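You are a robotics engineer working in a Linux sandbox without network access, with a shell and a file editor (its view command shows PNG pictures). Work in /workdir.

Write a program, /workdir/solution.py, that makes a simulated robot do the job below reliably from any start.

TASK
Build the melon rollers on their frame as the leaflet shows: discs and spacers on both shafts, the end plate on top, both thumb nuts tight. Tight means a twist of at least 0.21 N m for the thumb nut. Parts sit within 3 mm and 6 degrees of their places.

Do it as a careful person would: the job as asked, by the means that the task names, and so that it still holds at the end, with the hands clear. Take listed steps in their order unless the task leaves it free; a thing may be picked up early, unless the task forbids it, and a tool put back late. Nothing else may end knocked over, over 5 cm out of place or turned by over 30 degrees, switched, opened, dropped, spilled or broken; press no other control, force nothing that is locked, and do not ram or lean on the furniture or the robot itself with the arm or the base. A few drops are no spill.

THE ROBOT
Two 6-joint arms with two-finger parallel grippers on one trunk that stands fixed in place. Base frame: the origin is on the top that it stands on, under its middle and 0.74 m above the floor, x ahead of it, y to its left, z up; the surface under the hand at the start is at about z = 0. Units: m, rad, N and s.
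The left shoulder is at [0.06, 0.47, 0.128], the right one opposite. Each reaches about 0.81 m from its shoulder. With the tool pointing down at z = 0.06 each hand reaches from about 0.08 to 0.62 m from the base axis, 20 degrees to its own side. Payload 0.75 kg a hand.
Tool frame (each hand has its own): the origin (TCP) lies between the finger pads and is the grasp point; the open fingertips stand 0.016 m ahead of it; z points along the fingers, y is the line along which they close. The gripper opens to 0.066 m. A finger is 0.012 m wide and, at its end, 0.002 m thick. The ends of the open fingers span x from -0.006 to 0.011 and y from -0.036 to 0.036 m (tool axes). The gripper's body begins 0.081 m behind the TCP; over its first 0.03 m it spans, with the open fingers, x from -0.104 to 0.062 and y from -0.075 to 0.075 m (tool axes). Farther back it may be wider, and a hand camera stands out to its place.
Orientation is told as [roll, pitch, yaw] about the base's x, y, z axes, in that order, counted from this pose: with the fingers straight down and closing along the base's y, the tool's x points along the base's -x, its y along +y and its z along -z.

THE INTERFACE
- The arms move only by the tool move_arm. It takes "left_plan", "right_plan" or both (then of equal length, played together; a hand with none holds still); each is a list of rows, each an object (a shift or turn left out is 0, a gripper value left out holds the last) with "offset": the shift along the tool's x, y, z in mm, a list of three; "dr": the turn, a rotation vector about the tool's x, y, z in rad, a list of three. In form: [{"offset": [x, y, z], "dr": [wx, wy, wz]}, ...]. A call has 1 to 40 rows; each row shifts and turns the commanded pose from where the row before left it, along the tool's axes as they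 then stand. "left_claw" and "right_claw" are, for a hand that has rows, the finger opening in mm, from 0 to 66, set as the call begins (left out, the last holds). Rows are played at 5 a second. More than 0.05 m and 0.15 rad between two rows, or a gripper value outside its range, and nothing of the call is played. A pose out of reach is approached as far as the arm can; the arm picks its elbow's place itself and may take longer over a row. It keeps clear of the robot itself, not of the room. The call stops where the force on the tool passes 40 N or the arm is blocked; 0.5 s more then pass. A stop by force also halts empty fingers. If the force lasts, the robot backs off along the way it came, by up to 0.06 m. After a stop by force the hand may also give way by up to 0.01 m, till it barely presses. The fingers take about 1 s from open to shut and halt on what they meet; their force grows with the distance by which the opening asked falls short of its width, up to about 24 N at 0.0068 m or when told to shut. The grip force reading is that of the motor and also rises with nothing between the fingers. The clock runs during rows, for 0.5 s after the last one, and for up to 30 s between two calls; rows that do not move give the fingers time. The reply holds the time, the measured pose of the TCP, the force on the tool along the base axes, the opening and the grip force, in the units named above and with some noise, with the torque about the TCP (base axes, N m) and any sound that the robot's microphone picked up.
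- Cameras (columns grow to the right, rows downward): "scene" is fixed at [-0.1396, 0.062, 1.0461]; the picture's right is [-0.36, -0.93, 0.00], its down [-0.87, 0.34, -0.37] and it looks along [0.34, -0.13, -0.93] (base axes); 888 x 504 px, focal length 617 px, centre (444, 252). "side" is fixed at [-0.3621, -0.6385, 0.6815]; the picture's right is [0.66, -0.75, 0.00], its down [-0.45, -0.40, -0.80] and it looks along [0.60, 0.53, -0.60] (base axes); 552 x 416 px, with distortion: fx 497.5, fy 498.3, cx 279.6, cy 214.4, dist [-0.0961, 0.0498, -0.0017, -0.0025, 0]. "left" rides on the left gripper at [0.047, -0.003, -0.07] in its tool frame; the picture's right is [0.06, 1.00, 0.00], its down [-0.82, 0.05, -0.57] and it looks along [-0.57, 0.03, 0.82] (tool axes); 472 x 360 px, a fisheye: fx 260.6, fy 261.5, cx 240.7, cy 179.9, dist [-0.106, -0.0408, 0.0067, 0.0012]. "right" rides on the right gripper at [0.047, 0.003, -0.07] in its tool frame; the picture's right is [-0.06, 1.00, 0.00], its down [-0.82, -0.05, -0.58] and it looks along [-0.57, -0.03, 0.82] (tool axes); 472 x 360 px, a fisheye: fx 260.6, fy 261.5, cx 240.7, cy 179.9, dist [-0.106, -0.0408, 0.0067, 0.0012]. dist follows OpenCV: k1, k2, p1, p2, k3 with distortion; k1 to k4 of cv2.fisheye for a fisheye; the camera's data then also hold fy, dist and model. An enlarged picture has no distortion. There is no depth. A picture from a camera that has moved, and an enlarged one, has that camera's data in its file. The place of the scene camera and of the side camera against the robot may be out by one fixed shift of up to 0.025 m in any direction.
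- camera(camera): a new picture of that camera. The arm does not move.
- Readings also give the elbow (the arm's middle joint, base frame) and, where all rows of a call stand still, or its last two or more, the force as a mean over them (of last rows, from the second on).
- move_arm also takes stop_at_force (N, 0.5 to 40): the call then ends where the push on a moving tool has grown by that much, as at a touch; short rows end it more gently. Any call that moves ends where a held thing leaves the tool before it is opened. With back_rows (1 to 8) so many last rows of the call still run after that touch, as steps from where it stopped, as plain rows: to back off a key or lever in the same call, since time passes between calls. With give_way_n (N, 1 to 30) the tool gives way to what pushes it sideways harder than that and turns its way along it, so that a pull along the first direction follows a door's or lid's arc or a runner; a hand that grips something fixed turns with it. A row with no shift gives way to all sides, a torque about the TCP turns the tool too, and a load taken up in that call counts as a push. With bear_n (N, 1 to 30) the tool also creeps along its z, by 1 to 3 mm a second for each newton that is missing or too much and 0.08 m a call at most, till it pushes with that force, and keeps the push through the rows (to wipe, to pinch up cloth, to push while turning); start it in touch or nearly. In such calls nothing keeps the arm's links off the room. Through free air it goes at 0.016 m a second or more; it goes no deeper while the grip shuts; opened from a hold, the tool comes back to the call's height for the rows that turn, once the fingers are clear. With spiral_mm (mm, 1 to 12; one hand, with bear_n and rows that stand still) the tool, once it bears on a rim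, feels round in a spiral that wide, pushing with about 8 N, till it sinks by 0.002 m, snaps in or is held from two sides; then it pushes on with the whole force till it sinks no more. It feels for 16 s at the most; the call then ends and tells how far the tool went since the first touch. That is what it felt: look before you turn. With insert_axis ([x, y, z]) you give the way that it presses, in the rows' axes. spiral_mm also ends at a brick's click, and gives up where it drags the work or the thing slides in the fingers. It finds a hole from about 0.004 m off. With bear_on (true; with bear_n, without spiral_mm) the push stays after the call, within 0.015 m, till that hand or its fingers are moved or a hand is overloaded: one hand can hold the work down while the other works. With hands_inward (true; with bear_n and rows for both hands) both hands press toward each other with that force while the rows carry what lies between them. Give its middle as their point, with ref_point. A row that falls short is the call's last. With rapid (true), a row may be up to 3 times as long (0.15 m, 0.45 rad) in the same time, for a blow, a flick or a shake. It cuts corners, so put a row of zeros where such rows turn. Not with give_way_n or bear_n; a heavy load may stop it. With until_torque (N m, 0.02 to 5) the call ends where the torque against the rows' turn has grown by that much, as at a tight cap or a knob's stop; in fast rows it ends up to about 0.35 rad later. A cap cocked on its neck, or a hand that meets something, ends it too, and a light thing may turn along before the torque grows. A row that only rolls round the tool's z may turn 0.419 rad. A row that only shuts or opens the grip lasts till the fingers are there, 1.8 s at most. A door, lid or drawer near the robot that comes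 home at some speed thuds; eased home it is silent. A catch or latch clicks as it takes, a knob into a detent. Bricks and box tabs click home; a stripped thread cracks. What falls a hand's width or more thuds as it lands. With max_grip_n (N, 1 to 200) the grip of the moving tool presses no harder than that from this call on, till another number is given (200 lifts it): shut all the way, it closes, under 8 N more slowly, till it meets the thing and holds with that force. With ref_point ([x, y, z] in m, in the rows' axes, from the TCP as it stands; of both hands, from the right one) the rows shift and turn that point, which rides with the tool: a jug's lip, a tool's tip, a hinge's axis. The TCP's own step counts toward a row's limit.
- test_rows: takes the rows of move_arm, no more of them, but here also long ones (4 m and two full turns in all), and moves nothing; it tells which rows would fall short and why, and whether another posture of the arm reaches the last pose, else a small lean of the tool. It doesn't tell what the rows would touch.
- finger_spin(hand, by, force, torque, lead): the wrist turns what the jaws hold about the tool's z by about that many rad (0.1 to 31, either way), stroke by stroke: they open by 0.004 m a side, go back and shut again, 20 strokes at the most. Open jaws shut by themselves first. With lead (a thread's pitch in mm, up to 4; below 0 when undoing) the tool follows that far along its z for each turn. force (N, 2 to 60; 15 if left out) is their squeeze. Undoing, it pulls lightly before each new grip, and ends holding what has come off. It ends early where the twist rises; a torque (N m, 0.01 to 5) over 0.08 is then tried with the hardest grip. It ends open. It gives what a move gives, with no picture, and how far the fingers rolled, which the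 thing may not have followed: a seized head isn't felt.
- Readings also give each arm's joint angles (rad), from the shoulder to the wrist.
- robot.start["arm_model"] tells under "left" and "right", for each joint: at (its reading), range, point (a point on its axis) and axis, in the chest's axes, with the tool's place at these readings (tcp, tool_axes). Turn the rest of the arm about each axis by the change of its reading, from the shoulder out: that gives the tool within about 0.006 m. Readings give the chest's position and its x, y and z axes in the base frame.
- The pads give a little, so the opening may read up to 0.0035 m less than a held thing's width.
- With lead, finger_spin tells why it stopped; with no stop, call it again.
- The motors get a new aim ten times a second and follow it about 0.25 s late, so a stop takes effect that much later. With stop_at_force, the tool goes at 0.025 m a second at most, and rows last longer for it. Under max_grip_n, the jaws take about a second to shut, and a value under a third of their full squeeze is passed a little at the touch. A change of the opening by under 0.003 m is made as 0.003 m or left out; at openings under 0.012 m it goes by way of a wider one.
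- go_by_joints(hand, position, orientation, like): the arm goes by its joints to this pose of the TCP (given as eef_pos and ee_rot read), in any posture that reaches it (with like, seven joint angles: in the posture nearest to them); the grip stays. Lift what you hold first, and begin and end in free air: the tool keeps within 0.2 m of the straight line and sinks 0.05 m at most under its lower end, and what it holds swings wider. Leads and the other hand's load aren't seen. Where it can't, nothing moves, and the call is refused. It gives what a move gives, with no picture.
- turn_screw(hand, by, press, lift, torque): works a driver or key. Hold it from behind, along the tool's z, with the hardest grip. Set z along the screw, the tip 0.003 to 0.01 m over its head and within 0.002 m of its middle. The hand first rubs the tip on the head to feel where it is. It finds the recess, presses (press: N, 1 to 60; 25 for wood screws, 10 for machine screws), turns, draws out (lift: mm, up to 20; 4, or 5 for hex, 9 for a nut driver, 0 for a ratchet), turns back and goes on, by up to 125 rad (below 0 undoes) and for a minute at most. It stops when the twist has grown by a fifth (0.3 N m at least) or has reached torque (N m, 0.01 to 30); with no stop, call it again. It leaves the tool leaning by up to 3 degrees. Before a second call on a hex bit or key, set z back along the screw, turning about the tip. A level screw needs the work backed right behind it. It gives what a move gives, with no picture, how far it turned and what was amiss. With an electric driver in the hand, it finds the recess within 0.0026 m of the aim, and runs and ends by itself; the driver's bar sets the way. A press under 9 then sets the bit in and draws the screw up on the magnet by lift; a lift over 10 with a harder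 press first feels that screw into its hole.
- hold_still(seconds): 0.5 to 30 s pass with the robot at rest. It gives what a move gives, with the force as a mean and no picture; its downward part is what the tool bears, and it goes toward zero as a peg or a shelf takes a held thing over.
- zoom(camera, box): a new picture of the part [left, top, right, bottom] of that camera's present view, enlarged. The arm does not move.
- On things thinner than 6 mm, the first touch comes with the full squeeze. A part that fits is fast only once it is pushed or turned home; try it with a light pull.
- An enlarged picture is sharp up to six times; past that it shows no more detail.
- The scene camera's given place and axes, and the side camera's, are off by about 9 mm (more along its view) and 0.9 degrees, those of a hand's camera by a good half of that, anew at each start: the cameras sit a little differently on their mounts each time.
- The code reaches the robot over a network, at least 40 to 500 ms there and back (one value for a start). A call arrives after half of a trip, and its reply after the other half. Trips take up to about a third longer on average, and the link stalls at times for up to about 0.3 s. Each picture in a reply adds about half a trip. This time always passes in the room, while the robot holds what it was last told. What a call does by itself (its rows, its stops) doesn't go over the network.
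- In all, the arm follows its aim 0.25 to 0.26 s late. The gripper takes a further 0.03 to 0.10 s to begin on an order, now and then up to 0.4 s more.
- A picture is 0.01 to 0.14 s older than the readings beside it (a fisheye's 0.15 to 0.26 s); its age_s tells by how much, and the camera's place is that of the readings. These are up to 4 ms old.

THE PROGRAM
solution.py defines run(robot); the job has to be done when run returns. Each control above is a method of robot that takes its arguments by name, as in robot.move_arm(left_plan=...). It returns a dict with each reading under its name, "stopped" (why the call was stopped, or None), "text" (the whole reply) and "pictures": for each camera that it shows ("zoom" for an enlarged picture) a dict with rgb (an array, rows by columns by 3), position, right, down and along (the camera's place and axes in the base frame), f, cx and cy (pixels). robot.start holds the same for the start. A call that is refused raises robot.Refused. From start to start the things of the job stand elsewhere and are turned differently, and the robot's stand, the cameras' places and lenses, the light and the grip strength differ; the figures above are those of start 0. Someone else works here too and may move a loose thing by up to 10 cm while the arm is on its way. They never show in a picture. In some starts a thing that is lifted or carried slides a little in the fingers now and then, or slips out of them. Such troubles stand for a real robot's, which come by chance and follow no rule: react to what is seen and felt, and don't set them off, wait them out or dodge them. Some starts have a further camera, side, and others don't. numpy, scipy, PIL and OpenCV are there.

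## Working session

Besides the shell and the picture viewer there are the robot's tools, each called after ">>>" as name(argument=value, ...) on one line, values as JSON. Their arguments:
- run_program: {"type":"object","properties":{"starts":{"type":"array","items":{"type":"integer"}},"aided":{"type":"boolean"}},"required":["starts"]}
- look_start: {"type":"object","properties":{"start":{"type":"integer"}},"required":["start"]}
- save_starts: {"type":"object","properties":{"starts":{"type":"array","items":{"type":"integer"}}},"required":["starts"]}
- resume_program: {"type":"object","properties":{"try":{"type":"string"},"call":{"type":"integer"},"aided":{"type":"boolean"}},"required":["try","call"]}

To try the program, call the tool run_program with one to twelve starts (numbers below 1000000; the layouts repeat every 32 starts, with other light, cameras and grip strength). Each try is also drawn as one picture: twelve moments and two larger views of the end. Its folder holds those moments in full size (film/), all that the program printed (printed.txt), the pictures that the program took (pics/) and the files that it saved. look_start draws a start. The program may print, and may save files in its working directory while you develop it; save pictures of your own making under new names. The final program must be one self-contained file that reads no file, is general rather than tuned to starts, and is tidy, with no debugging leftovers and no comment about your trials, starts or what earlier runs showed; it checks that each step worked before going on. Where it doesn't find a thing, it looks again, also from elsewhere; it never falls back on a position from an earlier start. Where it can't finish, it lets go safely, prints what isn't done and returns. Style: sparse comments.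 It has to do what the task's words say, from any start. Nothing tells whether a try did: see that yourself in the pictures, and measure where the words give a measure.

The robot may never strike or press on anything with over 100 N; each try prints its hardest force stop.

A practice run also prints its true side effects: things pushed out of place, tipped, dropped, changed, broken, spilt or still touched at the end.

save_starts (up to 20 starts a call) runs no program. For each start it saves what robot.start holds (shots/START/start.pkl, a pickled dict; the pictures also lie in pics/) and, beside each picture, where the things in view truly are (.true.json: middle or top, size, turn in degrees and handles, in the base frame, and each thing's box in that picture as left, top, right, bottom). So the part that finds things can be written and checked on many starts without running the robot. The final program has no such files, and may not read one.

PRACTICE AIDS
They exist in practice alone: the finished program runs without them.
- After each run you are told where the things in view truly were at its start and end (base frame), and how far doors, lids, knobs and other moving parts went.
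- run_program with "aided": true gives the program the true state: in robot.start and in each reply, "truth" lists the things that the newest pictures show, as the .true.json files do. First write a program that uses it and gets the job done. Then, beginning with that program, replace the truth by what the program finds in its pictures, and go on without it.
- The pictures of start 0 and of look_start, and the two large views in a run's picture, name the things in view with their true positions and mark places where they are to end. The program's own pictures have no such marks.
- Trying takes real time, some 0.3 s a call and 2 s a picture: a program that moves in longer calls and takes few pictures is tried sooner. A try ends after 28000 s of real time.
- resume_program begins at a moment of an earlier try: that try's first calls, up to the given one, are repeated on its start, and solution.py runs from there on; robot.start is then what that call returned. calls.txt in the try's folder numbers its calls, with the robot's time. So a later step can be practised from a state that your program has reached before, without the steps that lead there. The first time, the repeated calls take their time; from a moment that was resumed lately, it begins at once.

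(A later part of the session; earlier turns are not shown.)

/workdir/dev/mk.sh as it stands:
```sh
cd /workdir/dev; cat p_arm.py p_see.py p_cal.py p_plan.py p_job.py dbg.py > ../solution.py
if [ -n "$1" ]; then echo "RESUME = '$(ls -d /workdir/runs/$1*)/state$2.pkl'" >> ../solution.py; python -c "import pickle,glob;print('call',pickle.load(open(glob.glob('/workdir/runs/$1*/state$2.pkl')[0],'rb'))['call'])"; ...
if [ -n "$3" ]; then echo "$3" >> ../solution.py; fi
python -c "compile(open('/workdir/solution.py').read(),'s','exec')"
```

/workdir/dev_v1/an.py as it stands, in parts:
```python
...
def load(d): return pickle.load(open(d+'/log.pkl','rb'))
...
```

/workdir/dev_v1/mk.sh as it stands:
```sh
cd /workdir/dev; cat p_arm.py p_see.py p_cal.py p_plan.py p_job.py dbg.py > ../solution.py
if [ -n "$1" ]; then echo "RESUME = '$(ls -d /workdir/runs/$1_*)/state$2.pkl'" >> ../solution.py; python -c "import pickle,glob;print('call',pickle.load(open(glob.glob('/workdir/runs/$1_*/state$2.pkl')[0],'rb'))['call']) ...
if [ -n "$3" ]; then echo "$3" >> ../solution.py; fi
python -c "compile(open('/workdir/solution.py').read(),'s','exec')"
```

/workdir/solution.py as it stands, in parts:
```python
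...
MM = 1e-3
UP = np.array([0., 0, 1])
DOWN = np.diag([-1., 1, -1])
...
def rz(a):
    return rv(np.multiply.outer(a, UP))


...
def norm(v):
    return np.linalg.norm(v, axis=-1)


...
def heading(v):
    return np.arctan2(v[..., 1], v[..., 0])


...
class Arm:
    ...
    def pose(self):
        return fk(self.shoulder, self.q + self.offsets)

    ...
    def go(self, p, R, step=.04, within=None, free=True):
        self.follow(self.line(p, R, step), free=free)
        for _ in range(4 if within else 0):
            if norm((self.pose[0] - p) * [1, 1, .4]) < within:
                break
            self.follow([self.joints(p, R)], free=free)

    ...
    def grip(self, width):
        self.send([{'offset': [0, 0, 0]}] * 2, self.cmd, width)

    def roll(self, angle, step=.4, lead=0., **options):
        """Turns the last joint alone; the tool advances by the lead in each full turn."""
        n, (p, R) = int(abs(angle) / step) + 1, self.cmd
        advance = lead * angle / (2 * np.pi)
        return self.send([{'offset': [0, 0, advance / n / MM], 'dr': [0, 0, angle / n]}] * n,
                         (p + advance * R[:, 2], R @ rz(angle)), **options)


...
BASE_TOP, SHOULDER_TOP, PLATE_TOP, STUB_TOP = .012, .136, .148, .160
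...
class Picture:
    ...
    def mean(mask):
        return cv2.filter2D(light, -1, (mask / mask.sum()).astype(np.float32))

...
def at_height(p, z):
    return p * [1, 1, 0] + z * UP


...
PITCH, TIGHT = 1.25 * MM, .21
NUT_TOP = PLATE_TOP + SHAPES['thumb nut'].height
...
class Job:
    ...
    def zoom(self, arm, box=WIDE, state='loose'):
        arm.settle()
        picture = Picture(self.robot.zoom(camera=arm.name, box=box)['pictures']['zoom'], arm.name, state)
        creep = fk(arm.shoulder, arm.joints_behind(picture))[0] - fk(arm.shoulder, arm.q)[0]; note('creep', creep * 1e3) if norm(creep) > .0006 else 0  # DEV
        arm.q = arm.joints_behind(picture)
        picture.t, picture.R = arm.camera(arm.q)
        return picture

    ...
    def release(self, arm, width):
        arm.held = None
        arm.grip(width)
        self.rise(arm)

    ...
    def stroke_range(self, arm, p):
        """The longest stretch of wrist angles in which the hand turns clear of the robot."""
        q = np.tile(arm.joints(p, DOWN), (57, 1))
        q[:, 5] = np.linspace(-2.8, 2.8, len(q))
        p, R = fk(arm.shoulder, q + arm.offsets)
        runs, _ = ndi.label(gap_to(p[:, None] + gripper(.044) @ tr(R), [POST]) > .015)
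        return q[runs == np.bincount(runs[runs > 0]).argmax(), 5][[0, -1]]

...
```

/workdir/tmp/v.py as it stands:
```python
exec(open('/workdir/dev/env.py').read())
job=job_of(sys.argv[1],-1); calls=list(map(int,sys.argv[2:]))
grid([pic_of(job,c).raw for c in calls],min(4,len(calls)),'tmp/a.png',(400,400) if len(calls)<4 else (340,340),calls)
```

```bash
cd /workdir; for s in 27 34 35 37; do echo == $s; sed -n '/STEP 15/,$p' runs/026_start$s/log.txt | grep -v creep | grep -v "turn 5\.\|turn 4\.[5-9]" | cut -c1-120; done; sed -n 715,750p runs/026_start33/calls.txt | cut -c1-200
```

```text
== 27
677 STEP 15 ('thumb nut', 0) 1149.9
677 pick 1149.9 thumb nut left [482.2  69.1  17. ] lean 18 cost 0.3
684 close [-1.2  0.4  0.8] 0.69
688 at [-0.2  0.3  0.4] [-3.2  3.4 -2.4]
689 grip 0.029 32.1
690 put [140. -40.  17.]
698 pick 1092.8 thumb nut right [140. -40.  17.] lean 0 cost 0.0
706 close [ 0.4 -3.2  0.6] 0.78
708 at [-0.5 -0.1 -0.4] [ 0.4 -0.4 -1.7]
709 grip 0.0283 33.0
713 stub 0 [-1.2 -2.4  1.1] 0.79
714 held thumb nut [-0.1 -0.  -1.6] [-0.3 -0.5 -0. ] 0.85
720 lower [0. 0. 0.] [-0.2 -0.5  0.7] [0.4 1.7 4.8]
722 lower [0. 0. 0.] [-1.1 -0.5 -3.6] [ 4.4 10.4 11.2]
728 seated thumb nut 0 [-0.7 -0.7  4. ] [ 0.2 -0.9 -0. ] 0.69 ['spacer', 'thumb nut']
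765 turn 3.063 1.4 [-0.2 -0.7  0.4] 0.0281 -0.23 [-4.3 -8.6  0.4] True
774 turn 0.293 0.8 [-0.2  0.4  3. ] 0.0283 0.14 [ 1.5  3.7 -0.5] False
783 turn 0.283 0.8 [ 0.   0.4 -0.5] 0.0285 0.18 [-2.4 -6.4 -0.6] False
792 turn 0.288 0.8 [-0.8 -0.3  0.6] 0.0285 0.1 [-1.3 -2.4  1.4] False
796 turn 0.074 0.8 [-0.4 -0.2  0.5] 0.0283 -0.38 [-4.  -8.2  0.2] True
800 turn 0.268 0.4 [-1.3 -1.3  0.7] 0.029 0.42 [0.4 0.2 7.2] False
805 turn 0.278 0.4 [-1.6 -1.3 -0.8] 0.0283 0.31 [-3.8 -9.4  0. ] False
809 turn 0.26 0.4 [-1.2 -1.5  0.6] 0.0283 0.58 [-0.6 -1.7  3.1] False
814 seated thumb nut 0 [ 0.2 -0.1 -2.8] [ 0.2 -0.5 -0. ] 0.65 ['spacer', 'thumb nut']
814 STEP 16 ('thumb nut', 1) 1389.7
814 pick 1190.9 thumb nut left [341.8 382.3  17. ] lean 0 cost 0.0
822 close [-0.8 -0.2 -0.2] 0.71
824 at [ 0.1 -0.  -0.3] [ 0.4 -0.8 -2.8]
825 grip 0.0283 33.1
829 stub 1 [ 0.9 -0.   1.1] 0.68
830 held thumb nut [ 0.6  0.1 -2.1] [-0.  -0.3 -0. ] 0.57
834 lower [0. 0. 0.] [ 0.   0.4 -3.7] [ 4.4 -9.4 11.8]
840 seated thumb nut 1 [-0.9  0.4  4.8] [ 0.4 -0.2  0. ] 0.66 ['spacer', 'thumb nut']
877 turn 3.133 2.1 [ 0.6 -0.5 -0.3] 0.0283 -0.22 [ 3.2 -3.9  4.7] True
886 turn 0.282 1.5 [ 0.6 -0.3  1.6] 0.029 0.19 [ 1.1 -3.6  0.2] False
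895 turn 0.28 1.5 [ 0.4  1.3 -0.1] 0.0285 0.28 [ 3.5 -6.9  3.6] False
900 turn 0.262 1.5 [ 0.4  2.  -0.2] 0.0283 0.48 [-2.1  5.9 -0.3] False
905 turn 0.21 1.5 [ 0.4 -0.5 -0.1] 0.0283 -0.38 [-0.3  2.4  0.2] True
909 turn 0.262 1.1 [0.9 0.2 0.2] 0.0288 0.47 [ 0.9 -1.   2.3] False
914 turn 0.268 1.1 [ 0.1  0.7 -0.9] 0.0288 0.51 [ 1.7 -2.2  0.7] False
918 turn 0.257 1.1 [-0.1  0.4  0. ] 0.0288 0.39 [-5.6 11.4 -4.6] False
923 seated thumb nut 1 [-1.1 -0.2 -2.3] [ 0.1 -0.5  0. ] 0.65 ['spacer', 'thumb nut']
== 34
682 STEP 15 ('thumb nut', 0) 1067.8
682 pick 1067.8 thumb nut left [446.5 184.8  17. ] lean 0 cost 0.0
689 close [0.2 0.5 0.4] 0.68
691 at [-0.4 -0.1  0.6] [-8.1  5.7 -2. ]
692 grip 0.0289 33.3
696 stub 0 [-0.9 -0.3  0.4] 0.63
697 held thumb nut [-0.4  0.1 -2.2] [-0.1  0.8  0. ] 0.58
703 lower [0. 0. 0.] [-0.4  0.1 -3.7] [ 2.3 -5.8  7.9]
709 seated thumb nut 0 [0.7 0.3 3.7] [ 0.1 -0.3  0. ] 0.58 ['spacer', 'thumb nut']
751 turn 3.066 1.0 [-1.   0.6  0.4] 0.0281 -0.27 [-1.1  3.4  0.1] True
760 turn 0.282 0.4 [-1.2  1.1  3.2] 0.0285 0.18 [-3.1  4.9 -4.1] False
766 turn 0.283 0.4 [-1.  -0.1  1.5] 0.0289 0.23 [-2.8  2.8 -1.3] False
775 turn 0.273 0.4 [-1.2 -0.8  0.4] 0.0289 0.28 [ 1.  -5.8 -0.2] False
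779 turn 0.105 0.4 [-1.3 -1.   0.6] 0.0281 -0.39 [-0.5  4.5 -0.7] True
784 turn 0.26 0.0 [-0.1  0.8  0.5] 0.0289 0.54 [ 3.1 -7.7  5.4] False
788 turn 0.257 0.0 [-0.8  0.9  0.6] 0.0289 0.56 [-0.8  1.7  1.8] False
792 turn 0.258 0.0 [-0.3  0.9  1. ] 0.0289 0.57 [ 1.4 -3.2  4.2] False
797 seated thumb nut 0 [ 0.8 -0.4 -3.4] [ 0.3 -0.4  0. ] 0.57 ['spacer', 'thumb nut']
797 STEP 16 ('thumb nut', 1) 1249.0
797 pick 981.0 thumb nut right [320.9 -87.3  17. ] lean 0 cost 0.0
805 close [1.1 0.3 0.3] 0.85
811 at [-0.5 -0.4 -0.6] [-1.1 -0.8 -2.5]
812 grip 0.0289 32.8
813 put [120. -20.  17.]
822 pick 1253.4 thumb nut left [120. -20.  17.] lean 0 cost 0.1
830 close [-0.2  0.1  0.1] 0.64
834 at [ 0.1  0.1 -2.1] [-1.2  6.1 -2.4]
835 grip 0.0285 33.0
839 stub 1 [-0.3 -1.4  0.2] 0.66
840 held thumb nut [0.1 0.1 0.4] [-0.1  0.3  0. ] 0.49
846 lower [0. 0. 0.] [-0.4  0.5 -4.5] [0.3 0.2 9. ]
852 seated thumb nut 1 [0.5 1.  3.7] [ 0.  -0.1 -0. ] 0.6 ['spacer', 'thumb nut']
893 turn 2.946 1.0 [-0.3  0.4 -0.4] 0.0289 -0.27 [ 0.2 -1.9  3.5] True
897 turn 0.27 0.4 [-0.4  0.3  0.1] 0.0289 0.35 [ 1.3 -4.7  4. ] False
906 turn 0.258 0.4 [-0.2  0.9  0.7] 0.0285 0.61 [-2.1  3.3  1.2] False
915 turn 0.256 0.4 [-0.4  0.6  0.1] 0.0285 0.64 [-4.   4.4  0. ] False
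920 seated thumb nut 1 [ 0.6  1.3 -3.6] [ 0.1 -0.3  0. ] 0.55 ['spacer', 'thumb nut']
== 35
711 STEP 15 ('thumb nut', 0) 1238.7
711 pick 1238.7 thumb nut right [ 308.4 -101.9   17. ] lean -18 cost 0.5
718 close [ 0.6 -0.1 -2.2] 0.56
721 at [-0.1  0.1 -1.5] [-0.7 -3.1 -1.8]
722 grip 0.0282 27.4
723 put [340. -80.  17.]
731 pick 1271.2 thumb nut right [340. -80.  17.] lean 0 cost 0.1
738 close [-1.7 -2.1  0.1] 0.75
742 at [-0.4 -0.4  1.1] [-5.3 -7.6 -2.1]
743 grip 0.029 27.6
747 stub 0 [-0.1 -0.1  0.3] 0.67
748 held thumb nut [ 0.1 -0.1 -3.1] [ 0.1  0.6 -0. ] 0.83
752 lower [0. 0. 0.] [ 0.7 -0.4 -4.5] [ 4.2  6.6 11. ]
758 seated thumb nut 0 [ 0.3 -0.1  3. ] [ 0.4  0.1 -0. ] 0.63 ['spacer', 'thumb nut']
794 turn 3.041 0.4 [ 0.1 -0.2  0.4] 0.0283 -0.3 [-2.5 -4.1 -0.3] True
798 turn 0.258 -0.2 [0.2 0.1 0.9] 0.0283 0.42 [1.4 2.  1.8] False
802 turn 0.262 -0.2 [0.3 0.8 1.1] 0.0283 0.44 [1.7 3.9 4.1] False
808 turn 0.271 -0.2 [-0.2  0.2 -0.1] 0.0283 0.37 [ 6.1 13.2  2.9] False
813 seated thumb nut 0 [ 0.1 -0.2 -4.3] [ 0.1 -0.5 -0. ] 0.58 ['spacer', 'thumb nut']
813 STEP 16 ('thumb nut', 1) 1426.5
813 pick 1152.0 thumb nut left [467.4 193.   17. ] lean 0 cost 0.0
821 close [0.9 0.  0.1] 0.75
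824 at [ 0.   0.1 -1.2] [ 2.7 -2.1 -1.6]
825 grip 0.0282 27.8
829 stub 1 [-0.2 -0.7  0.6] 0.59
830 held thumb nut [-0.2  0.  -1.2] [ 0.3 -0.3  0. ] 0.58
836 lower [0. 0. 0.] [ 0.1  0.6 -4.7] [-1.4  5.1 -2.5]
842 seated thumb nut 1 [0.7 0.2 3.5] [ 0.4 -0.3  0. ] 0.65 ['spacer', 'thumb nut']
879 turn 2.973 0.8 [ 0.2  1.2 -0.7] 0.029 -0.19 [0.9 0.6 1.2] True
888 turn 0.278 0.2 [0.4 0.3 1.4] 0.0291 0.27 [-0.3  0.8 -0.1] False
894 turn 0.266 0.2 [-0.   1.1  0.2] 0.029 0.42 [ 0.7  1.4 -0.6] False
899 turn 0.27 0.2 [-0.1  1.3  0.9] 0.029 0.4 [-4.8 15.2 -5.3] False
904 seated thumb nut 1 [ 1.8 -0.1 -3.6] [ 0.5 -0.3  0. ] 0.59 ['spacer', 'thumb nut']
== 37
751 STEP 15 ('thumb nut', 0) 1145.1
751 pick 1145.1 thumb nut right [  49.4 -117.7   17. ] lean 0 cost 0.0
758 close [0.8 0.  1.6] 0.75
761 at [ 0.4 -0.2 -0.6] [ 0.  -0.8 -1.3]
762 grip 0.0287 33.1
766 stub 0 [0.2 0.5 1.3] 0.71
767 held thumb nut [-1.3 -0.4  0.6] [ 0.5 -0.4  0. ] 0.78
772 lower [0. 0. 0.] [-0.5 -0.  -3.8] [0.2 4.1 6.4]
778 seated thumb nut 0 [-0.6 -0.6  4.3] [ 1.  -1.8  0. ] 0.63 ['spacer', 'thumb nut']
818 turn 3.072 1.6 [-0.9  0.7  0.4] 0.029 -0.19 [-2.3 -8.1 -0.2] True
827 turn 0.258 1.0 [-1.1 -0.1  0.7] 0.0284 0.5 [-1.8 -3.  -0.8] False
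831 turn 0.26 1.0 [-0.9  0.4  1. ] 0.0284 0.52 [0.6 2.1 2.4] False
835 turn 0.261 1.0 [-0.9  0.2  0.8] 0.0284 0.5 [ 0.5 -1.3  1.1] False
840 seated thumb nut 0 [-1.3 -0.4 -2. ] [ 0.9 -0.4 -0. ] 0.66 ['spacer', 'thumb nut']
840 STEP 16 ('thumb nut', 1) 1290.0
840 pick 1044.6 thumb nut left [215.1 344.3  17. ] lean 0 cost 0.0
848 close [ 0.6 -0.1 -0.1] 0.68
853 at [-0.2  0.7  0. ] [ 1.4 -0.7 -2.1]
854 grip 0.0281 32.9
858 stub 1 [-0.9  0.1 -0.1] 0.78
859 held thumb nut [ 0.8  0.1 -2.5] [ 0.5  0.1 -0. ] 0.56
865 lower [0. 0. 0.] [ 0.2  0.3 -5.4] [-0.9 -3.2  4.1]
871 seated thumb nut 1 [-0.9 -0.3  2.7] [-0.3 -0.2 -0. ] 0.63 ['spacer', 'thumb nut']
919 turn 3.103 0.1 [0.9 0.9 0.1] 0.0284 -0.32 [-2.4  6.3  0.4] True
928 turn 0.283 -0.5 [ 1.  -1.   1.6] 0.0284 0.14 [ 1.  -3.7  0.4] False
934 turn 0.281 -0.5 [ 0.9 -0.5  1.1] 0.0284 0.19 [ 0.5 -0.1  1.2] False
939 turn 0.289 -0.5 [ 0.8 -1.2  1.4] 0.0284 0.16 [ 2.4 -7.1  2.2] False
944 turn 0.049 -0.5 [0.4 0.  1. ] 0.0284 -0.36 [-1.1  5.7  0.4] True
949 turn 0.275 -0.9 [1.4 3.2 0.3] 0.0281 0.29 [-0.1  3.3  2.8] False
955 turn 0.281 -0.9 [1.4 3.5 0.4] 0.0281 0.32 [0.8 2.  4.8] False
959 turn 0.272 -0.9 [1.2 3.  1. ] 0.0284 0.5 [-0.3  3.2  3.5] False
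964 seated thumb nut 1 [-1.2  0.2 -4. ] [-0.  -0.7  0. ] 0.61 ['spacer', 'thumb nut']
715 1240.2 s move_arm
716 1241.6 s move_arm
717 1245.3 s move_arm
718 1246.8 s move_arm
719 1251.4 s move_arm
720 1252.7 s move_arm
721 1253.6 s move_arm
722 1255.0 s move_arm
723 1256.3 s move_arm
724 1257.6 s move_arm
725 1258.9 s move_arm
726 1260.3 s move_arm
727 1261.6 s move_arm
728 1262.9 s move_arm
729 1264.2 s move_arm
730 1265.2 s move_arm
731 1266.5 s move_arm
732 1267.8 s move_arm
733 1269.2 s move_arm
734 1270.5 s move_arm
735 1271.8 s move_arm
736 1273.2 s move_arm
737 1274.1 s move_arm
738 1275.6 s move_arm
739 1277.0 s move_arm
740 1278.3 s move_arm
741 1280.6 s move_arm
742 1281.9 s move_arm
743 1283.3 s move_arm
744 1284.6 s move_arm
745 1286.1 s move_arm
746 1287.2 s move_arm
747 1288.6 s move_arm
748 1290.7 s move_arm
749 1292.0 s move_arm
750 1293.6 s move_arm
```

```bash
cd /workdir; cat runs/026_start33/printed.txt | cut -c1-600; ls runs/026_start33/film; sed -n '/STEP 15/,$p' runs/026_start8/log.txt | cut -c1-150 | head -70
```

```text
time 2551.7 left 0 noticed medium disc [  92.5 -210.7   17. ] 0.7162666203325366|SETBACK 286.9 the part is no longer there|SETBACK 1026.8 stopped in row 5 (left hand): the held thing left the tool; the c|noticed end plate [289.6 159.5  12. ] 2.464737521651309|SETBACK 1756.3 the nut does not draw tight
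00_0s.png
01_50s.png
02_134s.png
03_232s.png
04_364s.png
05_693s.png
06_852s.png
07_1165s.png
08_1434s.png
09_1762s.png
10_2403s.png
11_2552s.png
675 STEP 15 ('thumb nut', 0) 1186.3
675 pick 1186.3 thumb nut right [ -21.3 -298.7   17. ] lean 0 cost 0.0
678 creep [-0.1 -0.6 -0.1]
682 close [0.7 1.4 0.8] 0.61
685 at [-0.7  0.2 -0.9] [-1.6  3.4 -2.3]
686 grip 0.029 32.9
690 creep [ 0.  -1.2 -0.3]
690 stub 0 [ 0.5 -0.4  1.1] 0.49
691 held thumb nut [-0.8 -0.2  0.6] [ 0.1  0.4 -0. ] 0.61
697 lower [0. 0. 0.] [ 0.2  0.4 -2.6] [ 0.   4.4 14.3]
703 lower [0. 0. 0.] [ 0.4  0.1 -2.3] [-1.3  0.6  5.8]
709 lower [1.3 0.  0. ] [ 0.4  0.3 -2.5] [ 0.3  7.9 14.7]
713 lower [-0.6  1.1  0. ] [-0.2  0.1 -2.5] [ 0.1 -2.5  4.6]
717 lower [-0.6 -1.1  0. ] [-0.2 -0.  -2.2] [ 2.5 10.1 10.8]
721 lower [-1.3  0.   0. ] [-0.6 -0.1 -1.7] [ 0.3  6.2 11.3]
727 lower [ 0.6 -1.1  0. ] [-0.2 -0.1 -1.4] [-1.3  5.6 -4.3]
732 lower [0.6 1.1 0. ] [ 1.3  1.  -1. ] [0.  3.5 4.2]
735 lower [0. 0. 0.] [ 0.6  1.1 -0.9] [-0.3  6.1  3.8]
739 creep [ 0.2 -1.1 -0.2]
739 stub 0 [1.5 6.7 0. ] 0.17
740 stub 0 [-0.1 19.7  0. ] 0.26
740 SETBACK 1289.7 the shaft was not found
740 put [ 240. -100.   17.]
743 noticed thumb nut [337.8 -36.3  17. ] 0.9037244017484211
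743 SETBACK 1296.6 something has moved
743 put [ 240. -100.   17.]
748 SETBACK 1302.9 stopped in row 5 (right hand): the force on the tool passed its limit at 47 N (the readings are from after the stop); the commanded
748 put [ 240. -100.   17.]
754 SETBACK 1310.2 stopped in row 5 (right hand): the force on the tool passed its limit at 56 N (the readings are from after the stop); the commanded
754 put [ 240. -100.   17.]
760 SETBACK 1317.5 stopped in row 5 (right hand): the force on the tool passed its limit at 49 N (the readings are from after the stop); the commanded
760 put [ 240. -100.   17.]
766 SETBACK 1324.8 stopped in row 5 (right hand): the force on the tool passed its limit at 47 N (the readings are from after the stop); the commanded
766 put [ 240. -100.   17.]
772 SETBACK 1332.1 stopped in row 5 (right hand): the force on the tool passed its limit at 54 N (the readings are from after the stop); the commanded
772 put [ 240. -100.   17.]
778 SETBACK 1339.6 stopped in row 5 (right hand): the force on the tool passed its limit at 47 N (the readings are from after the stop); the commanded
778 put [ 240. -100.   17.]
784 SETBACK 1346.9 stopped in row 5 (right hand): the force on the tool passed its limit at 47 N (the readings are from after the stop); the commanded
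784 put [ 240. -100.   17.]
790 SETBACK 1354.2 stopped in row 5 (right hand): the force on the tool passed its limit at 54 N (the readings are from after the stop); the commanded
790 put [ 240. -100.   17.]
796 SETBACK 1361.5 stopped in row 5 (right hand): the force on the tool passed its limit at 48 N (the readings are from after the stop); the commanded
796 put [ 240. -100.   17.]
802 SETBACK 1369.0 stopped in row 5 (right hand): the force on the tool passed its limit at 47 N (the readings are from after the stop); the commanded
802 put [ 240. -100.   17.]
808 SETBACK 1376.3 stopped in row 5 (right hand): the force on the tool passed its limit at 47 N (the readings are from after the stop); the commanded
808 put [ 240. -100.   17.]
814 SETBACK 1383.4 stopped in row 5 (right hand): the force on the tool passed its limit at 47 N (the readings are from after the stop); the commanded
814 put [ 240. -100.   17.]
820 put [ 240. -100.   17.]
826 put [ 240. -100.   17.]
```

```bash
cd /workdir; ls shots | head -50 | tr '\n' ' '; f=$(ls shots/1/pics/*scene*.true.json | head -1); python -c "
import json,sys
d=json.load(open('$f'))
for x in (d if isinstance(d,list) else d.get('things',d)): print(str(x)[:300])
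"; cat dev/e10.py; ls runs/026_start8/film
```

```text
0 1 10 11 12 13 14 15 16 17 18 19 2 20 21 22 23 24 25 26 27 28 29 3 30 31 4 5 6 7 8 9 {'name': 'large disc', 'centre': [0.351, -0.216, 0.009], 'size': [0.052, 0.052, 0.017], 'yaw': -160.0, 'tilt': 0, 'foot_top_z': [0.0, 0.017], 'box': [582, 242, 608, 268]}
{'name': 'large disc', 'centre': [0.098, 0.08, 0.009], 'size': [0.052, 0.052, 0.017], 'yaw': 72.0, 'tilt': 0, 'foot_top_z': [0.0, 0.017], 'box': [404, 292, 429, 318]}
{'name': 'medium disc', 'centre': [0.147, -0.284, 0.009], 'size': [0.044, 0.044, 0.017], 'yaw': -140.0, 'tilt': 0, 'foot_top_z': [0.0, 0.017], 'box': [577, 348, 601, 370]}
{'name': 'medium disc', 'centre': [0.428, 0.269, 0.009], 'size': [0.044, 0.044, 0.017], 'yaw': 22.0, 'tilt': 0, 'foot_top_z': [0.0, 0.017], 'box': [394, 123, 414, 145]}
{'name': 'small disc', 'centre': [0.399, 0.06, 0.009], 'size': [0.036, 0.036, 0.017], 'yaw': -180.0, 'tilt': 0, 'foot_top_z': [0.0, 0.017], 'box': [476, 174, 493, 192]}
{'name': 'small disc', 'centre': [0.254, -0.292, 0.009], 'size': [0.036, 0.036, 0.017], 'yaw': 139.0, 'tilt': 0, 'foot_top_z': [0.0, 0.017], 'box': [602, 303, 622, 321]}
{'name': 'spacer sleeve', 'centre': [0.305, 0.281, 0.01], 'size': [0.026, 0.026, 0.02], 'yaw': -53.0, 'tilt': 0, 'foot_top_z': [0.0, 0.02], 'box': [368, 172, 381, 186]}
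{'name': 'spacer sleeve', 'centre': [0.209, 0.273, 0.01], 'size': [0.026, 0.026, 0.02], 'yaw': -176.0, 'tilt': 0, 'foot_top_z': [0.0, 0.02], 'box': [351, 213, 364, 226]}
{'name': 'small disc', 'centre': [0.301, -0.09, 0.009], 'size': [0.036, 0.036, 0.017], 'yaw': 78.0, 'tilt': 0, 'foot_top_z': [0.0, 0.017], 'box': [521, 243, 540, 261]}
{'name': 'small disc', 'centre': [0.171, -0.185, 0.009], 'size': [0.036, 0.036, 0.017], 'yaw': -21.0, 'tilt': 0, 'foot_top_z': [0.0, 0.017], 'box': [539, 318, 558, 336]}
{'name': 'medium disc', 'centre': [0.11, 0.283, 0.009], 'size': [0.044, 0.044, 0.017], 'yaw': -61.0, 'tilt': 0, 'foot_top_z': [0.0, 0.017], 'box': [321, 248, 343, 270]}
{'name': 'medium disc', 'centre': [0.211, -0.425, 0.009], 'size': [0.044, 0.044, 0.017], 'yaw': -149.0, 'tilt': 0, 'foot_top_z': [0.0, 0.017]}
{'name': 'large disc', 'centre': [0.191, 0.37, 0.009], 'size': [0.052, 0.052, 0.017], 'yaw': 23.0, 'tilt': 0, 'foot_top_z': [0.0, 0.017], 'box': [301, 196, 326, 221]}
{'name': 'large disc', 'centre': [0.355, -0.423, 0.009], 'size': [0.052, 0.052, 0.017], 'yaw': 70.0, 'tilt': 0, 'foot_top_z': [0.0, 0.017], 'box': [675, 281, 702, 306]}
{'name': 'end plate', 'centre': [0.287, 0.156, 0.006], 'size': [0.156, 0.056, 0.012], 'yaw': -94.0, 'tilt': 0, 'foot_top_z': [0.0, 0.012], 'box': [385, 182, 460, 239]}
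{'name': 'thumb nut', 'centre': [0.447, -0.019, 0.009], 'size': [0.03, 0.03, 0.017], 'yaw': 27.0, 'tilt': 0, 'foot_top_z': [0.0, 0.017], 'box': [520, 174, 532, 185]}

def note(*a): pass
def run(robot):
    import re, pickle
    job = Job(robot); t = job.table
    t.set_frame(np.array([.2, 0, .012]), 1.5)
    arm = job.arms[0]; job.park(job.arms[1]); out = []
    for ang in (45, 135):
        u = rz(np.radians(ang))[:, 0]
        for yaw in range(0, 360, 30):
            R = rz(np.radians(yaw)) @ DOWN
            if abs(arm.joints(.2 * u + .2 * UP, R)[5]) > 2.8: continue
            job.drive(arm, .21 * u + .22 * UP, R)
            for z in (.02, .06, .1, .14, .19):
                p0, R0 = arm.cmd
                rows = [{'offset': (R0.T @ (.21 * u + z * UP - p0) / MM).tolist(), 'dr': logr(R0.T @ R).tolist()}] + [{'offset': (R.T @ u * -4).tolist()}] * 39
                v = robot.test_rows(left_plan=rows).get('left hand would fall short', 'row 41 x')
                k = int(re.findall(r'\d+', v)[0]); r = .21 - .004 * (k - 1)
                pts = r * u + z * UP + gripper(.066) @ R.T
                out.append((ang, yaw, z, r, float(gap_to(pts, t.robot[:2])), 'body' in v))
            print(ang, yaw, [(round(o[3] * 1e3), round(o[4] * 1e3), int(o[5])) for o in out[-5:]])
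00_0s.png
01_40s.png
02_90s.png
03_126s.png
04_232s.png
05_326s.png
06_501s.png
07_692s.png
08_856s.png
09_1005s.png
10_1238s.png
11_1405s.png
```

```bash
cd /workdir; python tmp/v.py 026_start33 670 679 688 1082 1235 678; python - <<'E'
import cv2
im=cv2.imread('/workdir/tmp/a.png'); print(im.shape)
E
```

```text
(680, 1360, 3)
```

View /workdir/tmp/a.png

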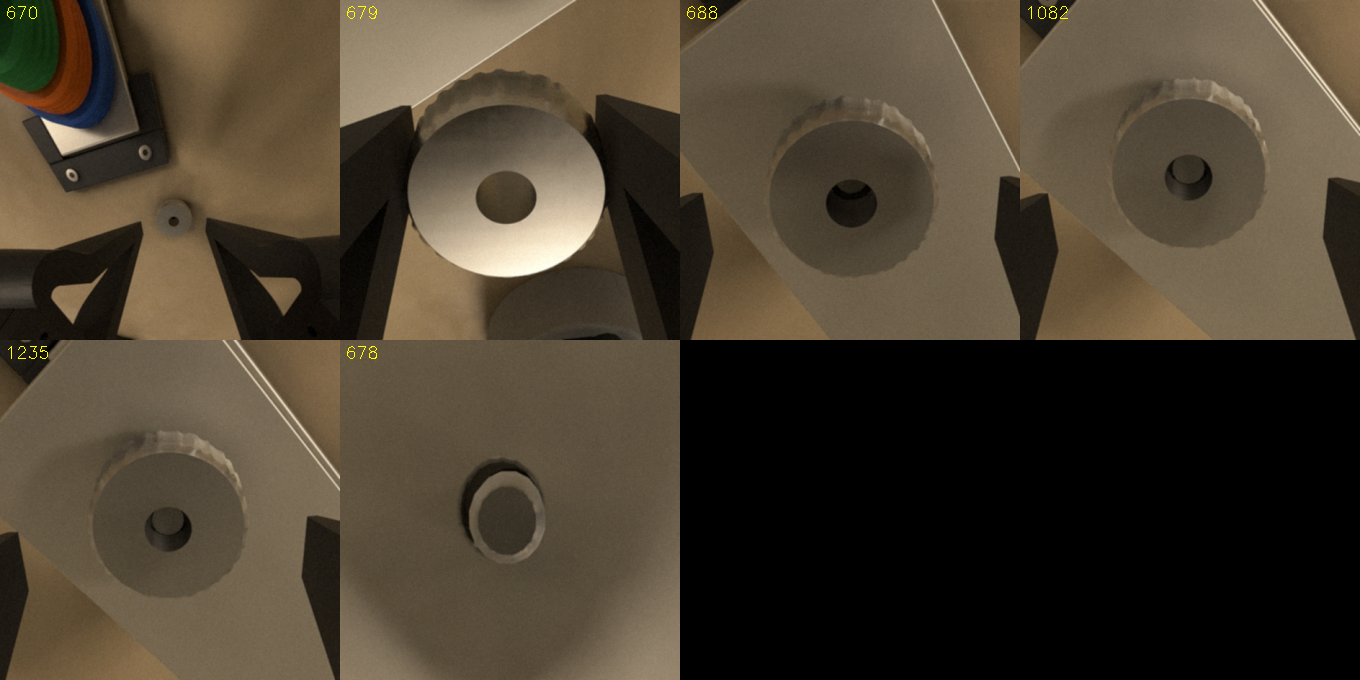

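```bash
cd /workdir; cat > dev/e11.py <<'E'

def tr_nut(reply):
    return [(t['centre'], t['yaw']) for t in reply.get('truth', []) if t['name'] == 'thumb nut']

def start_nut(self, arm, side, touch, R):
    mid = touch + np.mean(self.table.stubs, 0) - self.table.stubs[side] + (PLATE_TOP - STUB_TOP) * UP
    for _ in range(2):
        arm.go(at_height(mid, touch[2] + .006), R)
        arm.go(mid + .006 * UP, R, step=.005)
        arm.go(mid - .010 * UP, R, step=.004, free=False)
        print('ref', (arm.pose[0] - mid) * 1e3, arm.force)
    arm.go(at_height(mid, touch[2] + .008), R)
    arm.go(touch + .006 * UP, R, step=.005, within=.5 * MM)
    arm.go(touch - .010 * UP, R, step=.004, free=False)
    print('on', (arm.pose[0] - touch) * 1e3, arm.force)
    arm.held = None
    arm.roll(min(1.5, self.stroke_range(arm, touch)[1] - arm.q[5]), .3, PITCH)
    print('rolled', (arm.pose[0] - touch) * 1e3, arm.force)
    self.release(arm, .044)
Job.start_nut = start_nut

def tighten(self, arm, top):
    low, high = self.stroke_range(arm, top)
    height = top[2]
    def turn(start, angle, step, **options):
        arm.grip(.044)
        arm.roll(start - arm.q[5])
        p = at_height(top, max(height, NUT_TOP) + .002)
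        if norm((arm.pose[0] - p) * [1, 1, .4]) > .6 * MM:
            arm.go(p, rz(heading(arm.pose[1] @ DOWN[0])) @ DOWN, step=.01, within=.6 * MM)
        arm.grip(0)
        before, t0, w0 = arm.q[5], arm.reply[arm.name + '_ft_torque'][2], arm.width
        stopped = arm.roll(angle, step, **options)
        print('turn', step, options.get('until_torque'), round(arm.q[5] - before, 3), (arm.pose[0] - p) * 1e3, w0, arm.width, t0, arm.reply[arm.name + '_ft_torque'][2], (stopped or '')[:110] if options.get('until_torque') == .2 else bool(stopped))
        return stopped
    def peek():
        arm.grip(.044)
        print('   nut', tr_nut(self.robot.zoom(camera='scene', box=[300, 100, 700, 400])))
    for _ in range(9):
        if turn(low, high - low, .4 if height > NUT_TOP + .003 else .2, lead=PITCH, until_torque=.15):
            break
        height -= PITCH * 5.6 / (2 * np.pi)
    height = NUT_TOP
    peek()
    for tq in (.2, .25, .25, .3, .3, .35, .35, .4, .4):
        turn(-1, 1.2, .05, until_torque=tq)
        peek()
    self.release(arm, .044)
Job.tighten = tighten
E
bash dev/mk.sh 026_start33 15; cat dev/e11.py >> solution.py
```

```text
call 663
```

>>> resume_program(try="026_start33", call=663, aided=true)

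```text
start 33: the program ran to its end; ended at 1713 s after 329 calls; force stops 0; side effects: none; picture: runs/027_start33/film.png
truly, at the start (base frame, m): large disc middle [0.351, -0.216, 0.009], turned -160.0 degrees; large disc middle [0.098, 0.08, 0.009], turned 72.0 degrees; medium disc middle [0.147, -0.284, 0.009], turned -140.0 degrees; medium disc middle [0.428, 0.269, 0.009], turned 22.0 degrees; small disc middle [0.399, 0.06, 0.009], turned -180.0 degrees; small disc middle [0.254, -0.292, 0.009], turned 139.0 degrees; spacer sleeve middle [0.305, 0.281, 0.01], turned -53.0 degrees; spacer sleeve middle [0.209, 0.273, 0.01], turned -176.0 degrees; small disc middle [0.301, -0.09, 0.009], turned 78.0 degrees; small disc middle [0.171, -0.185, 0.009], turned -21.0 degrees; medium disc middle [0.11, 0.283, 0.009], turned -61.0 degrees; medium disc middle [0.211, -0.425, 0.009], turned -149.0 degrees; large disc middle [0.191, 0.37, 0.009], turned 23.0 degrees; large disc middle [0.355, -0.423, 0.009], turned 70.0 degrees; end plate middle [0.287, 0.156, 0.006], turned -94.0 degrees; thumb nut middle [0.447, -0.019, 0.009], turned 27.0 degrees
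truly, at the end (base frame, m): large disc middle [0.226, -0.093, 0.021], turned -135.0 degrees; large disc middle [0.226, -0.006, 0.125], turned 53.0 degrees; medium disc middle [0.225, -0.093, 0.037], turned -165.0 degrees; medium disc middle [0.226, -0.005, 0.037], turned 8.0 degrees; small disc middle [0.226, -0.005, 0.054], turned -175.0 degrees; small disc middle [0.226, -0.094, 0.054], turned 165.0 degrees; spacer sleeve middle [0.226, -0.006, 0.073], turned -124.0 degrees; spacer sleeve middle [0.225, -0.094, 0.073], turned 133.0 degrees; small disc middle [0.225, -0.006, 0.091], turned 97.0 degrees; small disc middle [0.226, -0.094, 0.091], turned -27.0 degrees; medium disc middle [0.226, -0.006, 0.108], turned -82.0 degrees; medium disc middle [0.225, -0.094, 0.108], turned -99.0 degrees; large disc middle [0.226, -0.005, 0.021], turned -46.0 degrees; large disc middle [0.225, -0.094, 0.125], turned 122.0 degrees; end plate middle [0.226, -0.049, 0.142], turned -90.0 degrees; thumb nut middle [0.226, -0.005, 0.156], turned -63.0 degrees
-0.2 -0.   0.9] 0.0291 0.0283 -0.09 -0.15 True
   nut [([0.447, -0.019, 0.009], 27.0)]
turn 0.05 0.3 0.361 [-0.6 -0.   0.8] 0.0291 0.0286 -0.09 -0.17 True
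   nut [([0.447, -0.019, 0.009], 27.0)]
turn 0.05 0.3 0.388 [-0.6  0.1  0.8] 0.0291 0.0286 0.06 -0.1 True
   nut [([0.447, -0.019, 0.009], 27.0)]
turn 0.05 0.35 0.386 [-0.7  0.1  0.2] 0.0291 0.0286 -0.04 -0.04 True
   nut [([0.447, -0.019, 0.009], 27.0)]
turn 0.05 0.35 0.409 [-0.5 -0.1  0.3] 0.0291 0.0286 0.01 -0.12 True
   nut [([0.447, -0.019, 0.009], 27.0)]
turn 0.05 0.4 1.176 [-1.4 -1.5 -0.1] 0.0291 0.0286 -0.01 0.26 False
   nut [([0.447, -0.019, 0.009], 27.0)]
turn 0.05 0.4 1.185 [-1.2 -1.9  0.7] 0.0291 0.0286 0.02 0.23 False
   nut [([0.447, -0.019, 0.009], 27.0)]
ref [ 0.6 -0.  -0.6] [-3.2 -7.1  0.5]
ref [-0.2  0.5 -1. ] [-5.5 -9.3 -3.2]
on [-1.  -0.8 -1.4] [-1.  -3.   1.7]
rolled [-0.6 -0.4 -1.7] [0.  2.9 3.3]
turn 0.4 0.15 5.584 [ 0.2 -0.3  0.7] 0.0291 0.0291 -0.02 0.02 False
turn 0.4 0.15 5.591 [ 0.1  0.3 -1.2] 0.0283 0.0283 0.02 -0.02 False
turn 0.4 0.15 5.584 [ 0.1  0.3 -1. ] 0.0291 0.0291 -0.05 -0.03 False
turn 0.4 0.15 5.587 [-0.3 -0.4 -1.7] 0.0291 0.0291 -0.04 0.0 False
turn 0.2 0.15 5.586 [-0.5  0.4 -1.3] 0.0283 0.0283 -0.03 0.05 False
turn 0.2 0.15 5.591 [-0.1 -0.3 -1.1] 0.0291 0.0291 -0.05 0.07 False
turn 0.2 0.15 4.601 [ 0.3 -0.1  0. ] 0.0291 0.0283 -0.03 -0.27 True
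   nut [([0.225, -0.006, 0.156], -52.0)]
turn 0.05 0.2 0.236 [ 0.1 -0.1  0.6] 0.0291 0.0283 0.02 -0.2 stopped in row 6 (right hand): the torque grew by the amount asked; the commanded pose is now the measured one
   nut [([0.225, -0.006, 0.156], -52.0)]
turn 0.05 0.25 0.31 [ 0.2 -0.3  0.6] 0.0291 0.0283 0.01 -0.1 True
   nut [([0.225, -0.006, 0.156], -55.0)]
turn 0.05 0.25 0.276 [-0.5  0.9  2.3] 0.0291 0.0286 0.01 -0.32 True
   nut [([0.225, -0.006, 0.156], -56.0)]
turn 0.05 0.3 0.356 [ 0.1 -0.3  0. ] 0.0291 0.0286 -0.02 -0.06 True
   nut [([0.225, -0.006, 0.156], -57.0)]
turn 0.05 0.3 0.385 [ 0.5 -0.9  0.1] 0.0291 0.0286 -0.12 -0.13 True
   nut [([0.225, -0.006, 0.156], -57.0)]
turn 0.05 0.35 0.864 [-1.5 -3.  -0.2] 0.0291 0.0273 0.05 -0.35 True
   nut [([0.226, -0.006, 0.156], -60.0)]
turn 0.05 0.35 0.885 [-1.6 -3.6  0.8] 0.0291 0.0273 0.03 0.04 True
   nut [([0.226, -0.006, 0.156], -61.0)]
turn 0.05 0.4 0.929 [-2.  -2.3  0.7] 0.0291 0.0273 -0.09 -0.04 True
   nut [([0.226, -0.006, 0.156], -62.0)]
turn 0.05 0.4 0.97 [-2.4 -2.7  1.7] 0.0291 0.027 0.01 -0.09 True
   nut [([0.226, -0.005, 0.156], -63.0)]
time 1713.3 left 0
```

```bash
cd /workdir; head -24 runs/027_start33/printed.txt | cut -c1-200; grep -v creep runs/027_start33/log.txt | cut -c1-150
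```

```text
ref [ 0.  -0.7 -2.2] [ 2.6  6.6 12.4]
ref [ 0.7  0.1 -1.9] [ 3.7 11.  13. ]
on [ 0.   0.5 -6.9] [2.6 7.  8.9]
rolled [ 0.   0.4 -7.1] [1.7 3.4 2.4]
turn 0.4 0.15 5.588 [ 0.4 -0.6 -1. ] 0.0289 0.0286 -0.01 0.03 False
turn 0.4 0.15 5.584 [-0.2 -0.4 -0.3] 0.0289 0.0289 0.0 0.07 False
turn 0.4 0.15 5.582 [ 0.1 -0.1 -0.4] 0.0291 0.0291 -0.05 0.06 False
turn 0.4 0.15 5.586 [ 0.5 -0.3 -0.6] 0.0286 0.0283 -0.03 -0.01 False
turn 0.2 0.15 5.584 [-0.2 -0.8 -1.9] 0.0289 0.0289 0.05 0.03 False
turn 0.2 0.15 5.587 [-0.4 -0.4 -1. ] 0.0291 0.0291 0.04 0.08 False
turn 0.2 0.15 3.105 [-0.1 -0.5  0.7] 0.0286 0.0286 -0.01 -0.33 True
   nut [([0.447, -0.019, 0.009], 27.0)]
turn 0.05 0.2 0.308 [-0.1 -0.4  1. ] 0.0291 0.0286 0.01 -0.22 stopped in row 8 (right hand): the torque grew by the amount asked; the commanded pose is now the measured one
   nut [([0.447, -0.019, 0.009], 27.0)]
turn 0.05 0.25 0.33 [-0.  -0.1  1. ] 0.0291 0.0283 0.02 -0.16 True
   nut [([0.447, -0.019, 0.009], 27.0)]
turn 0.05 0.25 0.329 [-0.2 -0.   0.9] 0.0291 0.0283 -0.09 -0.15 True
   nut [([0.447, -0.019, 0.009], 27.0)]
turn 0.05 0.3 0.361 [-0.6 -0.   0.8] 0.0291 0.0286 -0.09 -0.17 True
   nut [([0.447, -0.019, 0.009], 27.0)]
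turn 0.05 0.3 0.388 [-0.6  0.1  0.8] 0.0291 0.0286 0.06 -0.1 True
   nut [([0.447, -0.019, 0.009], 27.0)]
turn 0.05 0.35 0.386 [-0.7  0.1  0.2] 0.0291 0.0286 -0.04 -0.04 True
   nut [([0.447, -0.019, 0.009], 27.0)]
663 STEP 15 ('thumb nut', 0) 0.0
663 pick 0.0 thumb nut right [ 266.9 -183.8   17. ] lean 0 cost 3.3
670 close [ 0.3 -0.3 -0.2] 0.58
674 at [ 0.5  0.6 -1.2] [ 1.2  3.6 -2.1]
675 grip 0.0286 21.9
679 stub 0 [ 0.  -0.1  0.2] 0.69
680 held thumb nut [ 0.2 -0.1 -1.2] [-0.   0.1 -0. ] 0.82
698 seated thumb nut 0 [-0.4  0.   2.8] [ 0.4  0.  -0. ] 0.63 ['spacer', 'thumb nut']
811 seated thumb nut 0 [ 0.1  0.4 -4.5] [ 0.5 -0.2 -0. ] 0.62 ['spacer', 'thumb nut']
811 STEP 16 ('thumb nut', 1) 1391.8
811 pick 1391.8 thumb nut right [451.6 -13.5  17. ] lean 25 cost 0.5
818 close [ 0.6  0.9 -0.4] 0.66
823 at [ 0.2 -0.5 -0.3] [8.3 9.6 0.1]
824 grip 0.0289 21.8
825 put [120. -80.  17.]
834 pick 1428.7 thumb nut right [120. -80.  17.] lean 0 cost 0.2
841 close [ 1.4  0.7 -1.5] 0.78
843 at [ 0.1 -0.5 -1.1] [ 0.  -6.3 -2.6]
844 grip 0.0286 22.4
848 stub 1 [ 0.4 -0.1  0.3] 0.67
849 held thumb nut [ 0.9 -0.1 -1.8] [-0.1  0.1  0. ] 0.83
868 seated thumb nut 1 [-0.2  0.1  2.9] [ 0.2  0.3 -0. ] 0.66 ['spacer', 'thumb nut']
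991 seated thumb nut 1 [-0.   0.3 -4.2] [ 0.4  0.  -0. ] 0.6 ['spacer', 'thumb nut']
```

```bash
cd /workdir; nproc; cat > tmp/st.py <<'E'
import sys,glob,re,collections,numpy as np
np.set_printoptions(linewidth=200,suppress=True,precision=2)
S=collections.defaultdict(list)
num=lambda s:[float(x) for x in re.findall(r'-?\d+\.?\d*',s)]
for d in sorted(sum([glob.glob(f'runs/{a}_*') for a in sys.argv[1:]],[])):
    L=[l.strip().split(' ',2) for l in open(d+'/log.txt')]; kind=None; seq=[]; cur=None; bad=[]
    for c,tag,*r in L:
        r=r[0] if r else ''
        if tag=='STEP': kind=r.split("'")[1]; seq.append([kind[:2],0])
        if tag=='lower': seq[-1][1]+=1
        if tag=='stub': S['stub'+('P' if kind=='thumb nut' else '')].append((num(r)[-1],d[5:],c))
        if tag=='held': S['held '+kind[-4:]].append((num(r)[-1],d[5:],c))
        if tag=='close': S['close '+kind[-4:]].append((num(r)[-1],d[5:],c))
        if tag=='seated': S['seated '+kind[-4:]].append((num(r)[7],d[5:],c))
        if tag=='down': S['down'].append((-abs(num(r)[2]),d[5:],c))
        if tag=='grip': g=num(r)[1]
        if tag=='frame': S['frame'].append((round(num(r)[0],2),d[5:],c))
        if tag=='SETBACK': bad.append(c+':'+r[7:45])
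    print(d[5:],'grip',g,' '.join(f'{n}' for k,n in seq),bad[:6])
for k,v in sorted(S.items()): v.sort(); print(k,len(v),'med',v[len(v)//2][0],[f'{a} {b[:3]}/{b[9:]}:{c}' for a,b,c in v[:4]])
E
python tmp/st.py 026
```

```text
2Traceback (most recent call last):
  File "/workdir/tmp/st.py", line 13, in <module>
    if tag=='close': S['close '+kind[-4:]].append((num(r)[-1],d[5:],c))
                                ~~~~^^^^^
TypeError: 'NoneType' object is not subscriptable
```

```bash
cd /workdir; sed -i "s/kind=None; seq=\[\]/kind='large disc'; seq=[['la',0]]/" tmp/st.py; python tmp/st.py 026; grep -h creep runs/026_*/log.txt | python -c "
import sys,re,numpy as np
v=np.array([[float(x) for x in re.findall(r'-?\d+\.\d*',l)] for l in sys.stdin]); n=np.linalg.norm(v,axis=1); print(len(v),np.percentile(n,[50,90,99,100]))"
```

```text
026_start27 grip 33.1 2 2 2 2 2 3 2 2 2 3 3 2 2 3 1 2 1 []
026_start33 grip 21.9 2 2 2 2 2 2 3 2 2 2 3 2 2 2 1 1 1 ['154:he part is no longer there', '604:stopped in row 5 (left hand): the held', '1077:the nut does not draw tight']
026_start34 grip 33.0 3 2 6 2 2 2 2 2 2 2 2 2 2 2 1 1 1 []
026_start35 grip 27.8 2 2 2 7 2 2 2 4 2 2 2 2 2 3 1 1 1 ['90:he part is no longer there']
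026_start37 grip 32.9 2 9 2 2 2 2 2 2 2 7 2 2 4 3 1 1 1 ['411:topped in row 5 (right hand): the held', '712:stopped in row 5 (right hand): the hel']
026_start8 grip 32.9 4 2 2 2 3 2 2 2 2 2 2 2 2 3 1 9 ['197:he part is no longer there', '740:the shaft was not found', '743:something has moved', '748:stopped in row 5 (right hand): the for', '754:stopped in row 5 (right hand): the for', '760:stopped in row 5 (right hand): the for']
close  nut 15 med 0.69 ['0.56 026/33:670', '0.56 026/35:718', '0.61 026/8:682', '0.64 026/33:1242']
close acer 17 med 0.87 ['0.71 026/34:281', '0.72 026/8:305', '0.75 026/35:317', '0.75 026/35:340']
close disc 87 med 0.86 ['0.08 026/33:151', '0.11 026/35:87', '0.13 026/8:194', '0.71 026/34:220']
close late 13 med 0.87 ['0.72 026/37:681', '0.8 026/35:689', '0.85 026/37:732', '0.86 026/27:629']
down 90 med -0.7 ['-3.2 026/27:168', '-2.4 026/8:181', '-2.3 026/33:272', '-2.3 026/37:338']
frame 6 med 0.74 ['0.68 026/8:80', '0.72 026/37:80', '0.73 026/35:80', '0.74 026/34:80']
held  nut 11 med 0.61 ['0.49 026/34:840', '0.56 026/37:859', '0.57 026/27:830', '0.58 026/34:697']
held acer 12 med 0.77 ['0.66 026/34:291', '0.69 026/34:323', '0.7 026/8:371', '0.73 026/27:358']
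held disc 72 med 0.8 ['0.66 026/34:634', '0.67 026/34:438', '0.67 026/35:506', '0.67 026/8:404']
held late 6 med 0.72 ['0.56 026/8:664', '0.62 026/27:665', '0.71 026/37:739', '0.72 026/33:655']
seated  nut 21 med 0.6 ['0.55 026/34:920', '0.57 026/33:1235', '0.57 026/33:1606', '0.57 026/34:797']
seated acer 12 med 0.78 ['0.76 026/34:307', '0.77 026/27:376', '0.77 026/33:368', '0.77 026/8:353']
seated disc 72 med 0.87 ['0.43 026/34:398', '0.65 026/34:454', '0.75 026/34:245', '0.76 026/34:274']
seated late 6 med 0.6 ['0.52 026/8:675', '0.54 026/33:663', '0.59 026/34:682', '0.6 026/37:751']
stub 98 med 0.85 ['0.6 026/8:96', '0.63 026/8:649', '0.65 026/33:637', '0.65 026/34:656']
stubP 13 med 0.67 ['0.17 026/8:739', '0.26 026/8:740', '0.49 026/8:690', '0.59 026/35:829']
360 [0.90553851 1.36491362 1.70853867 2.00249844]
```

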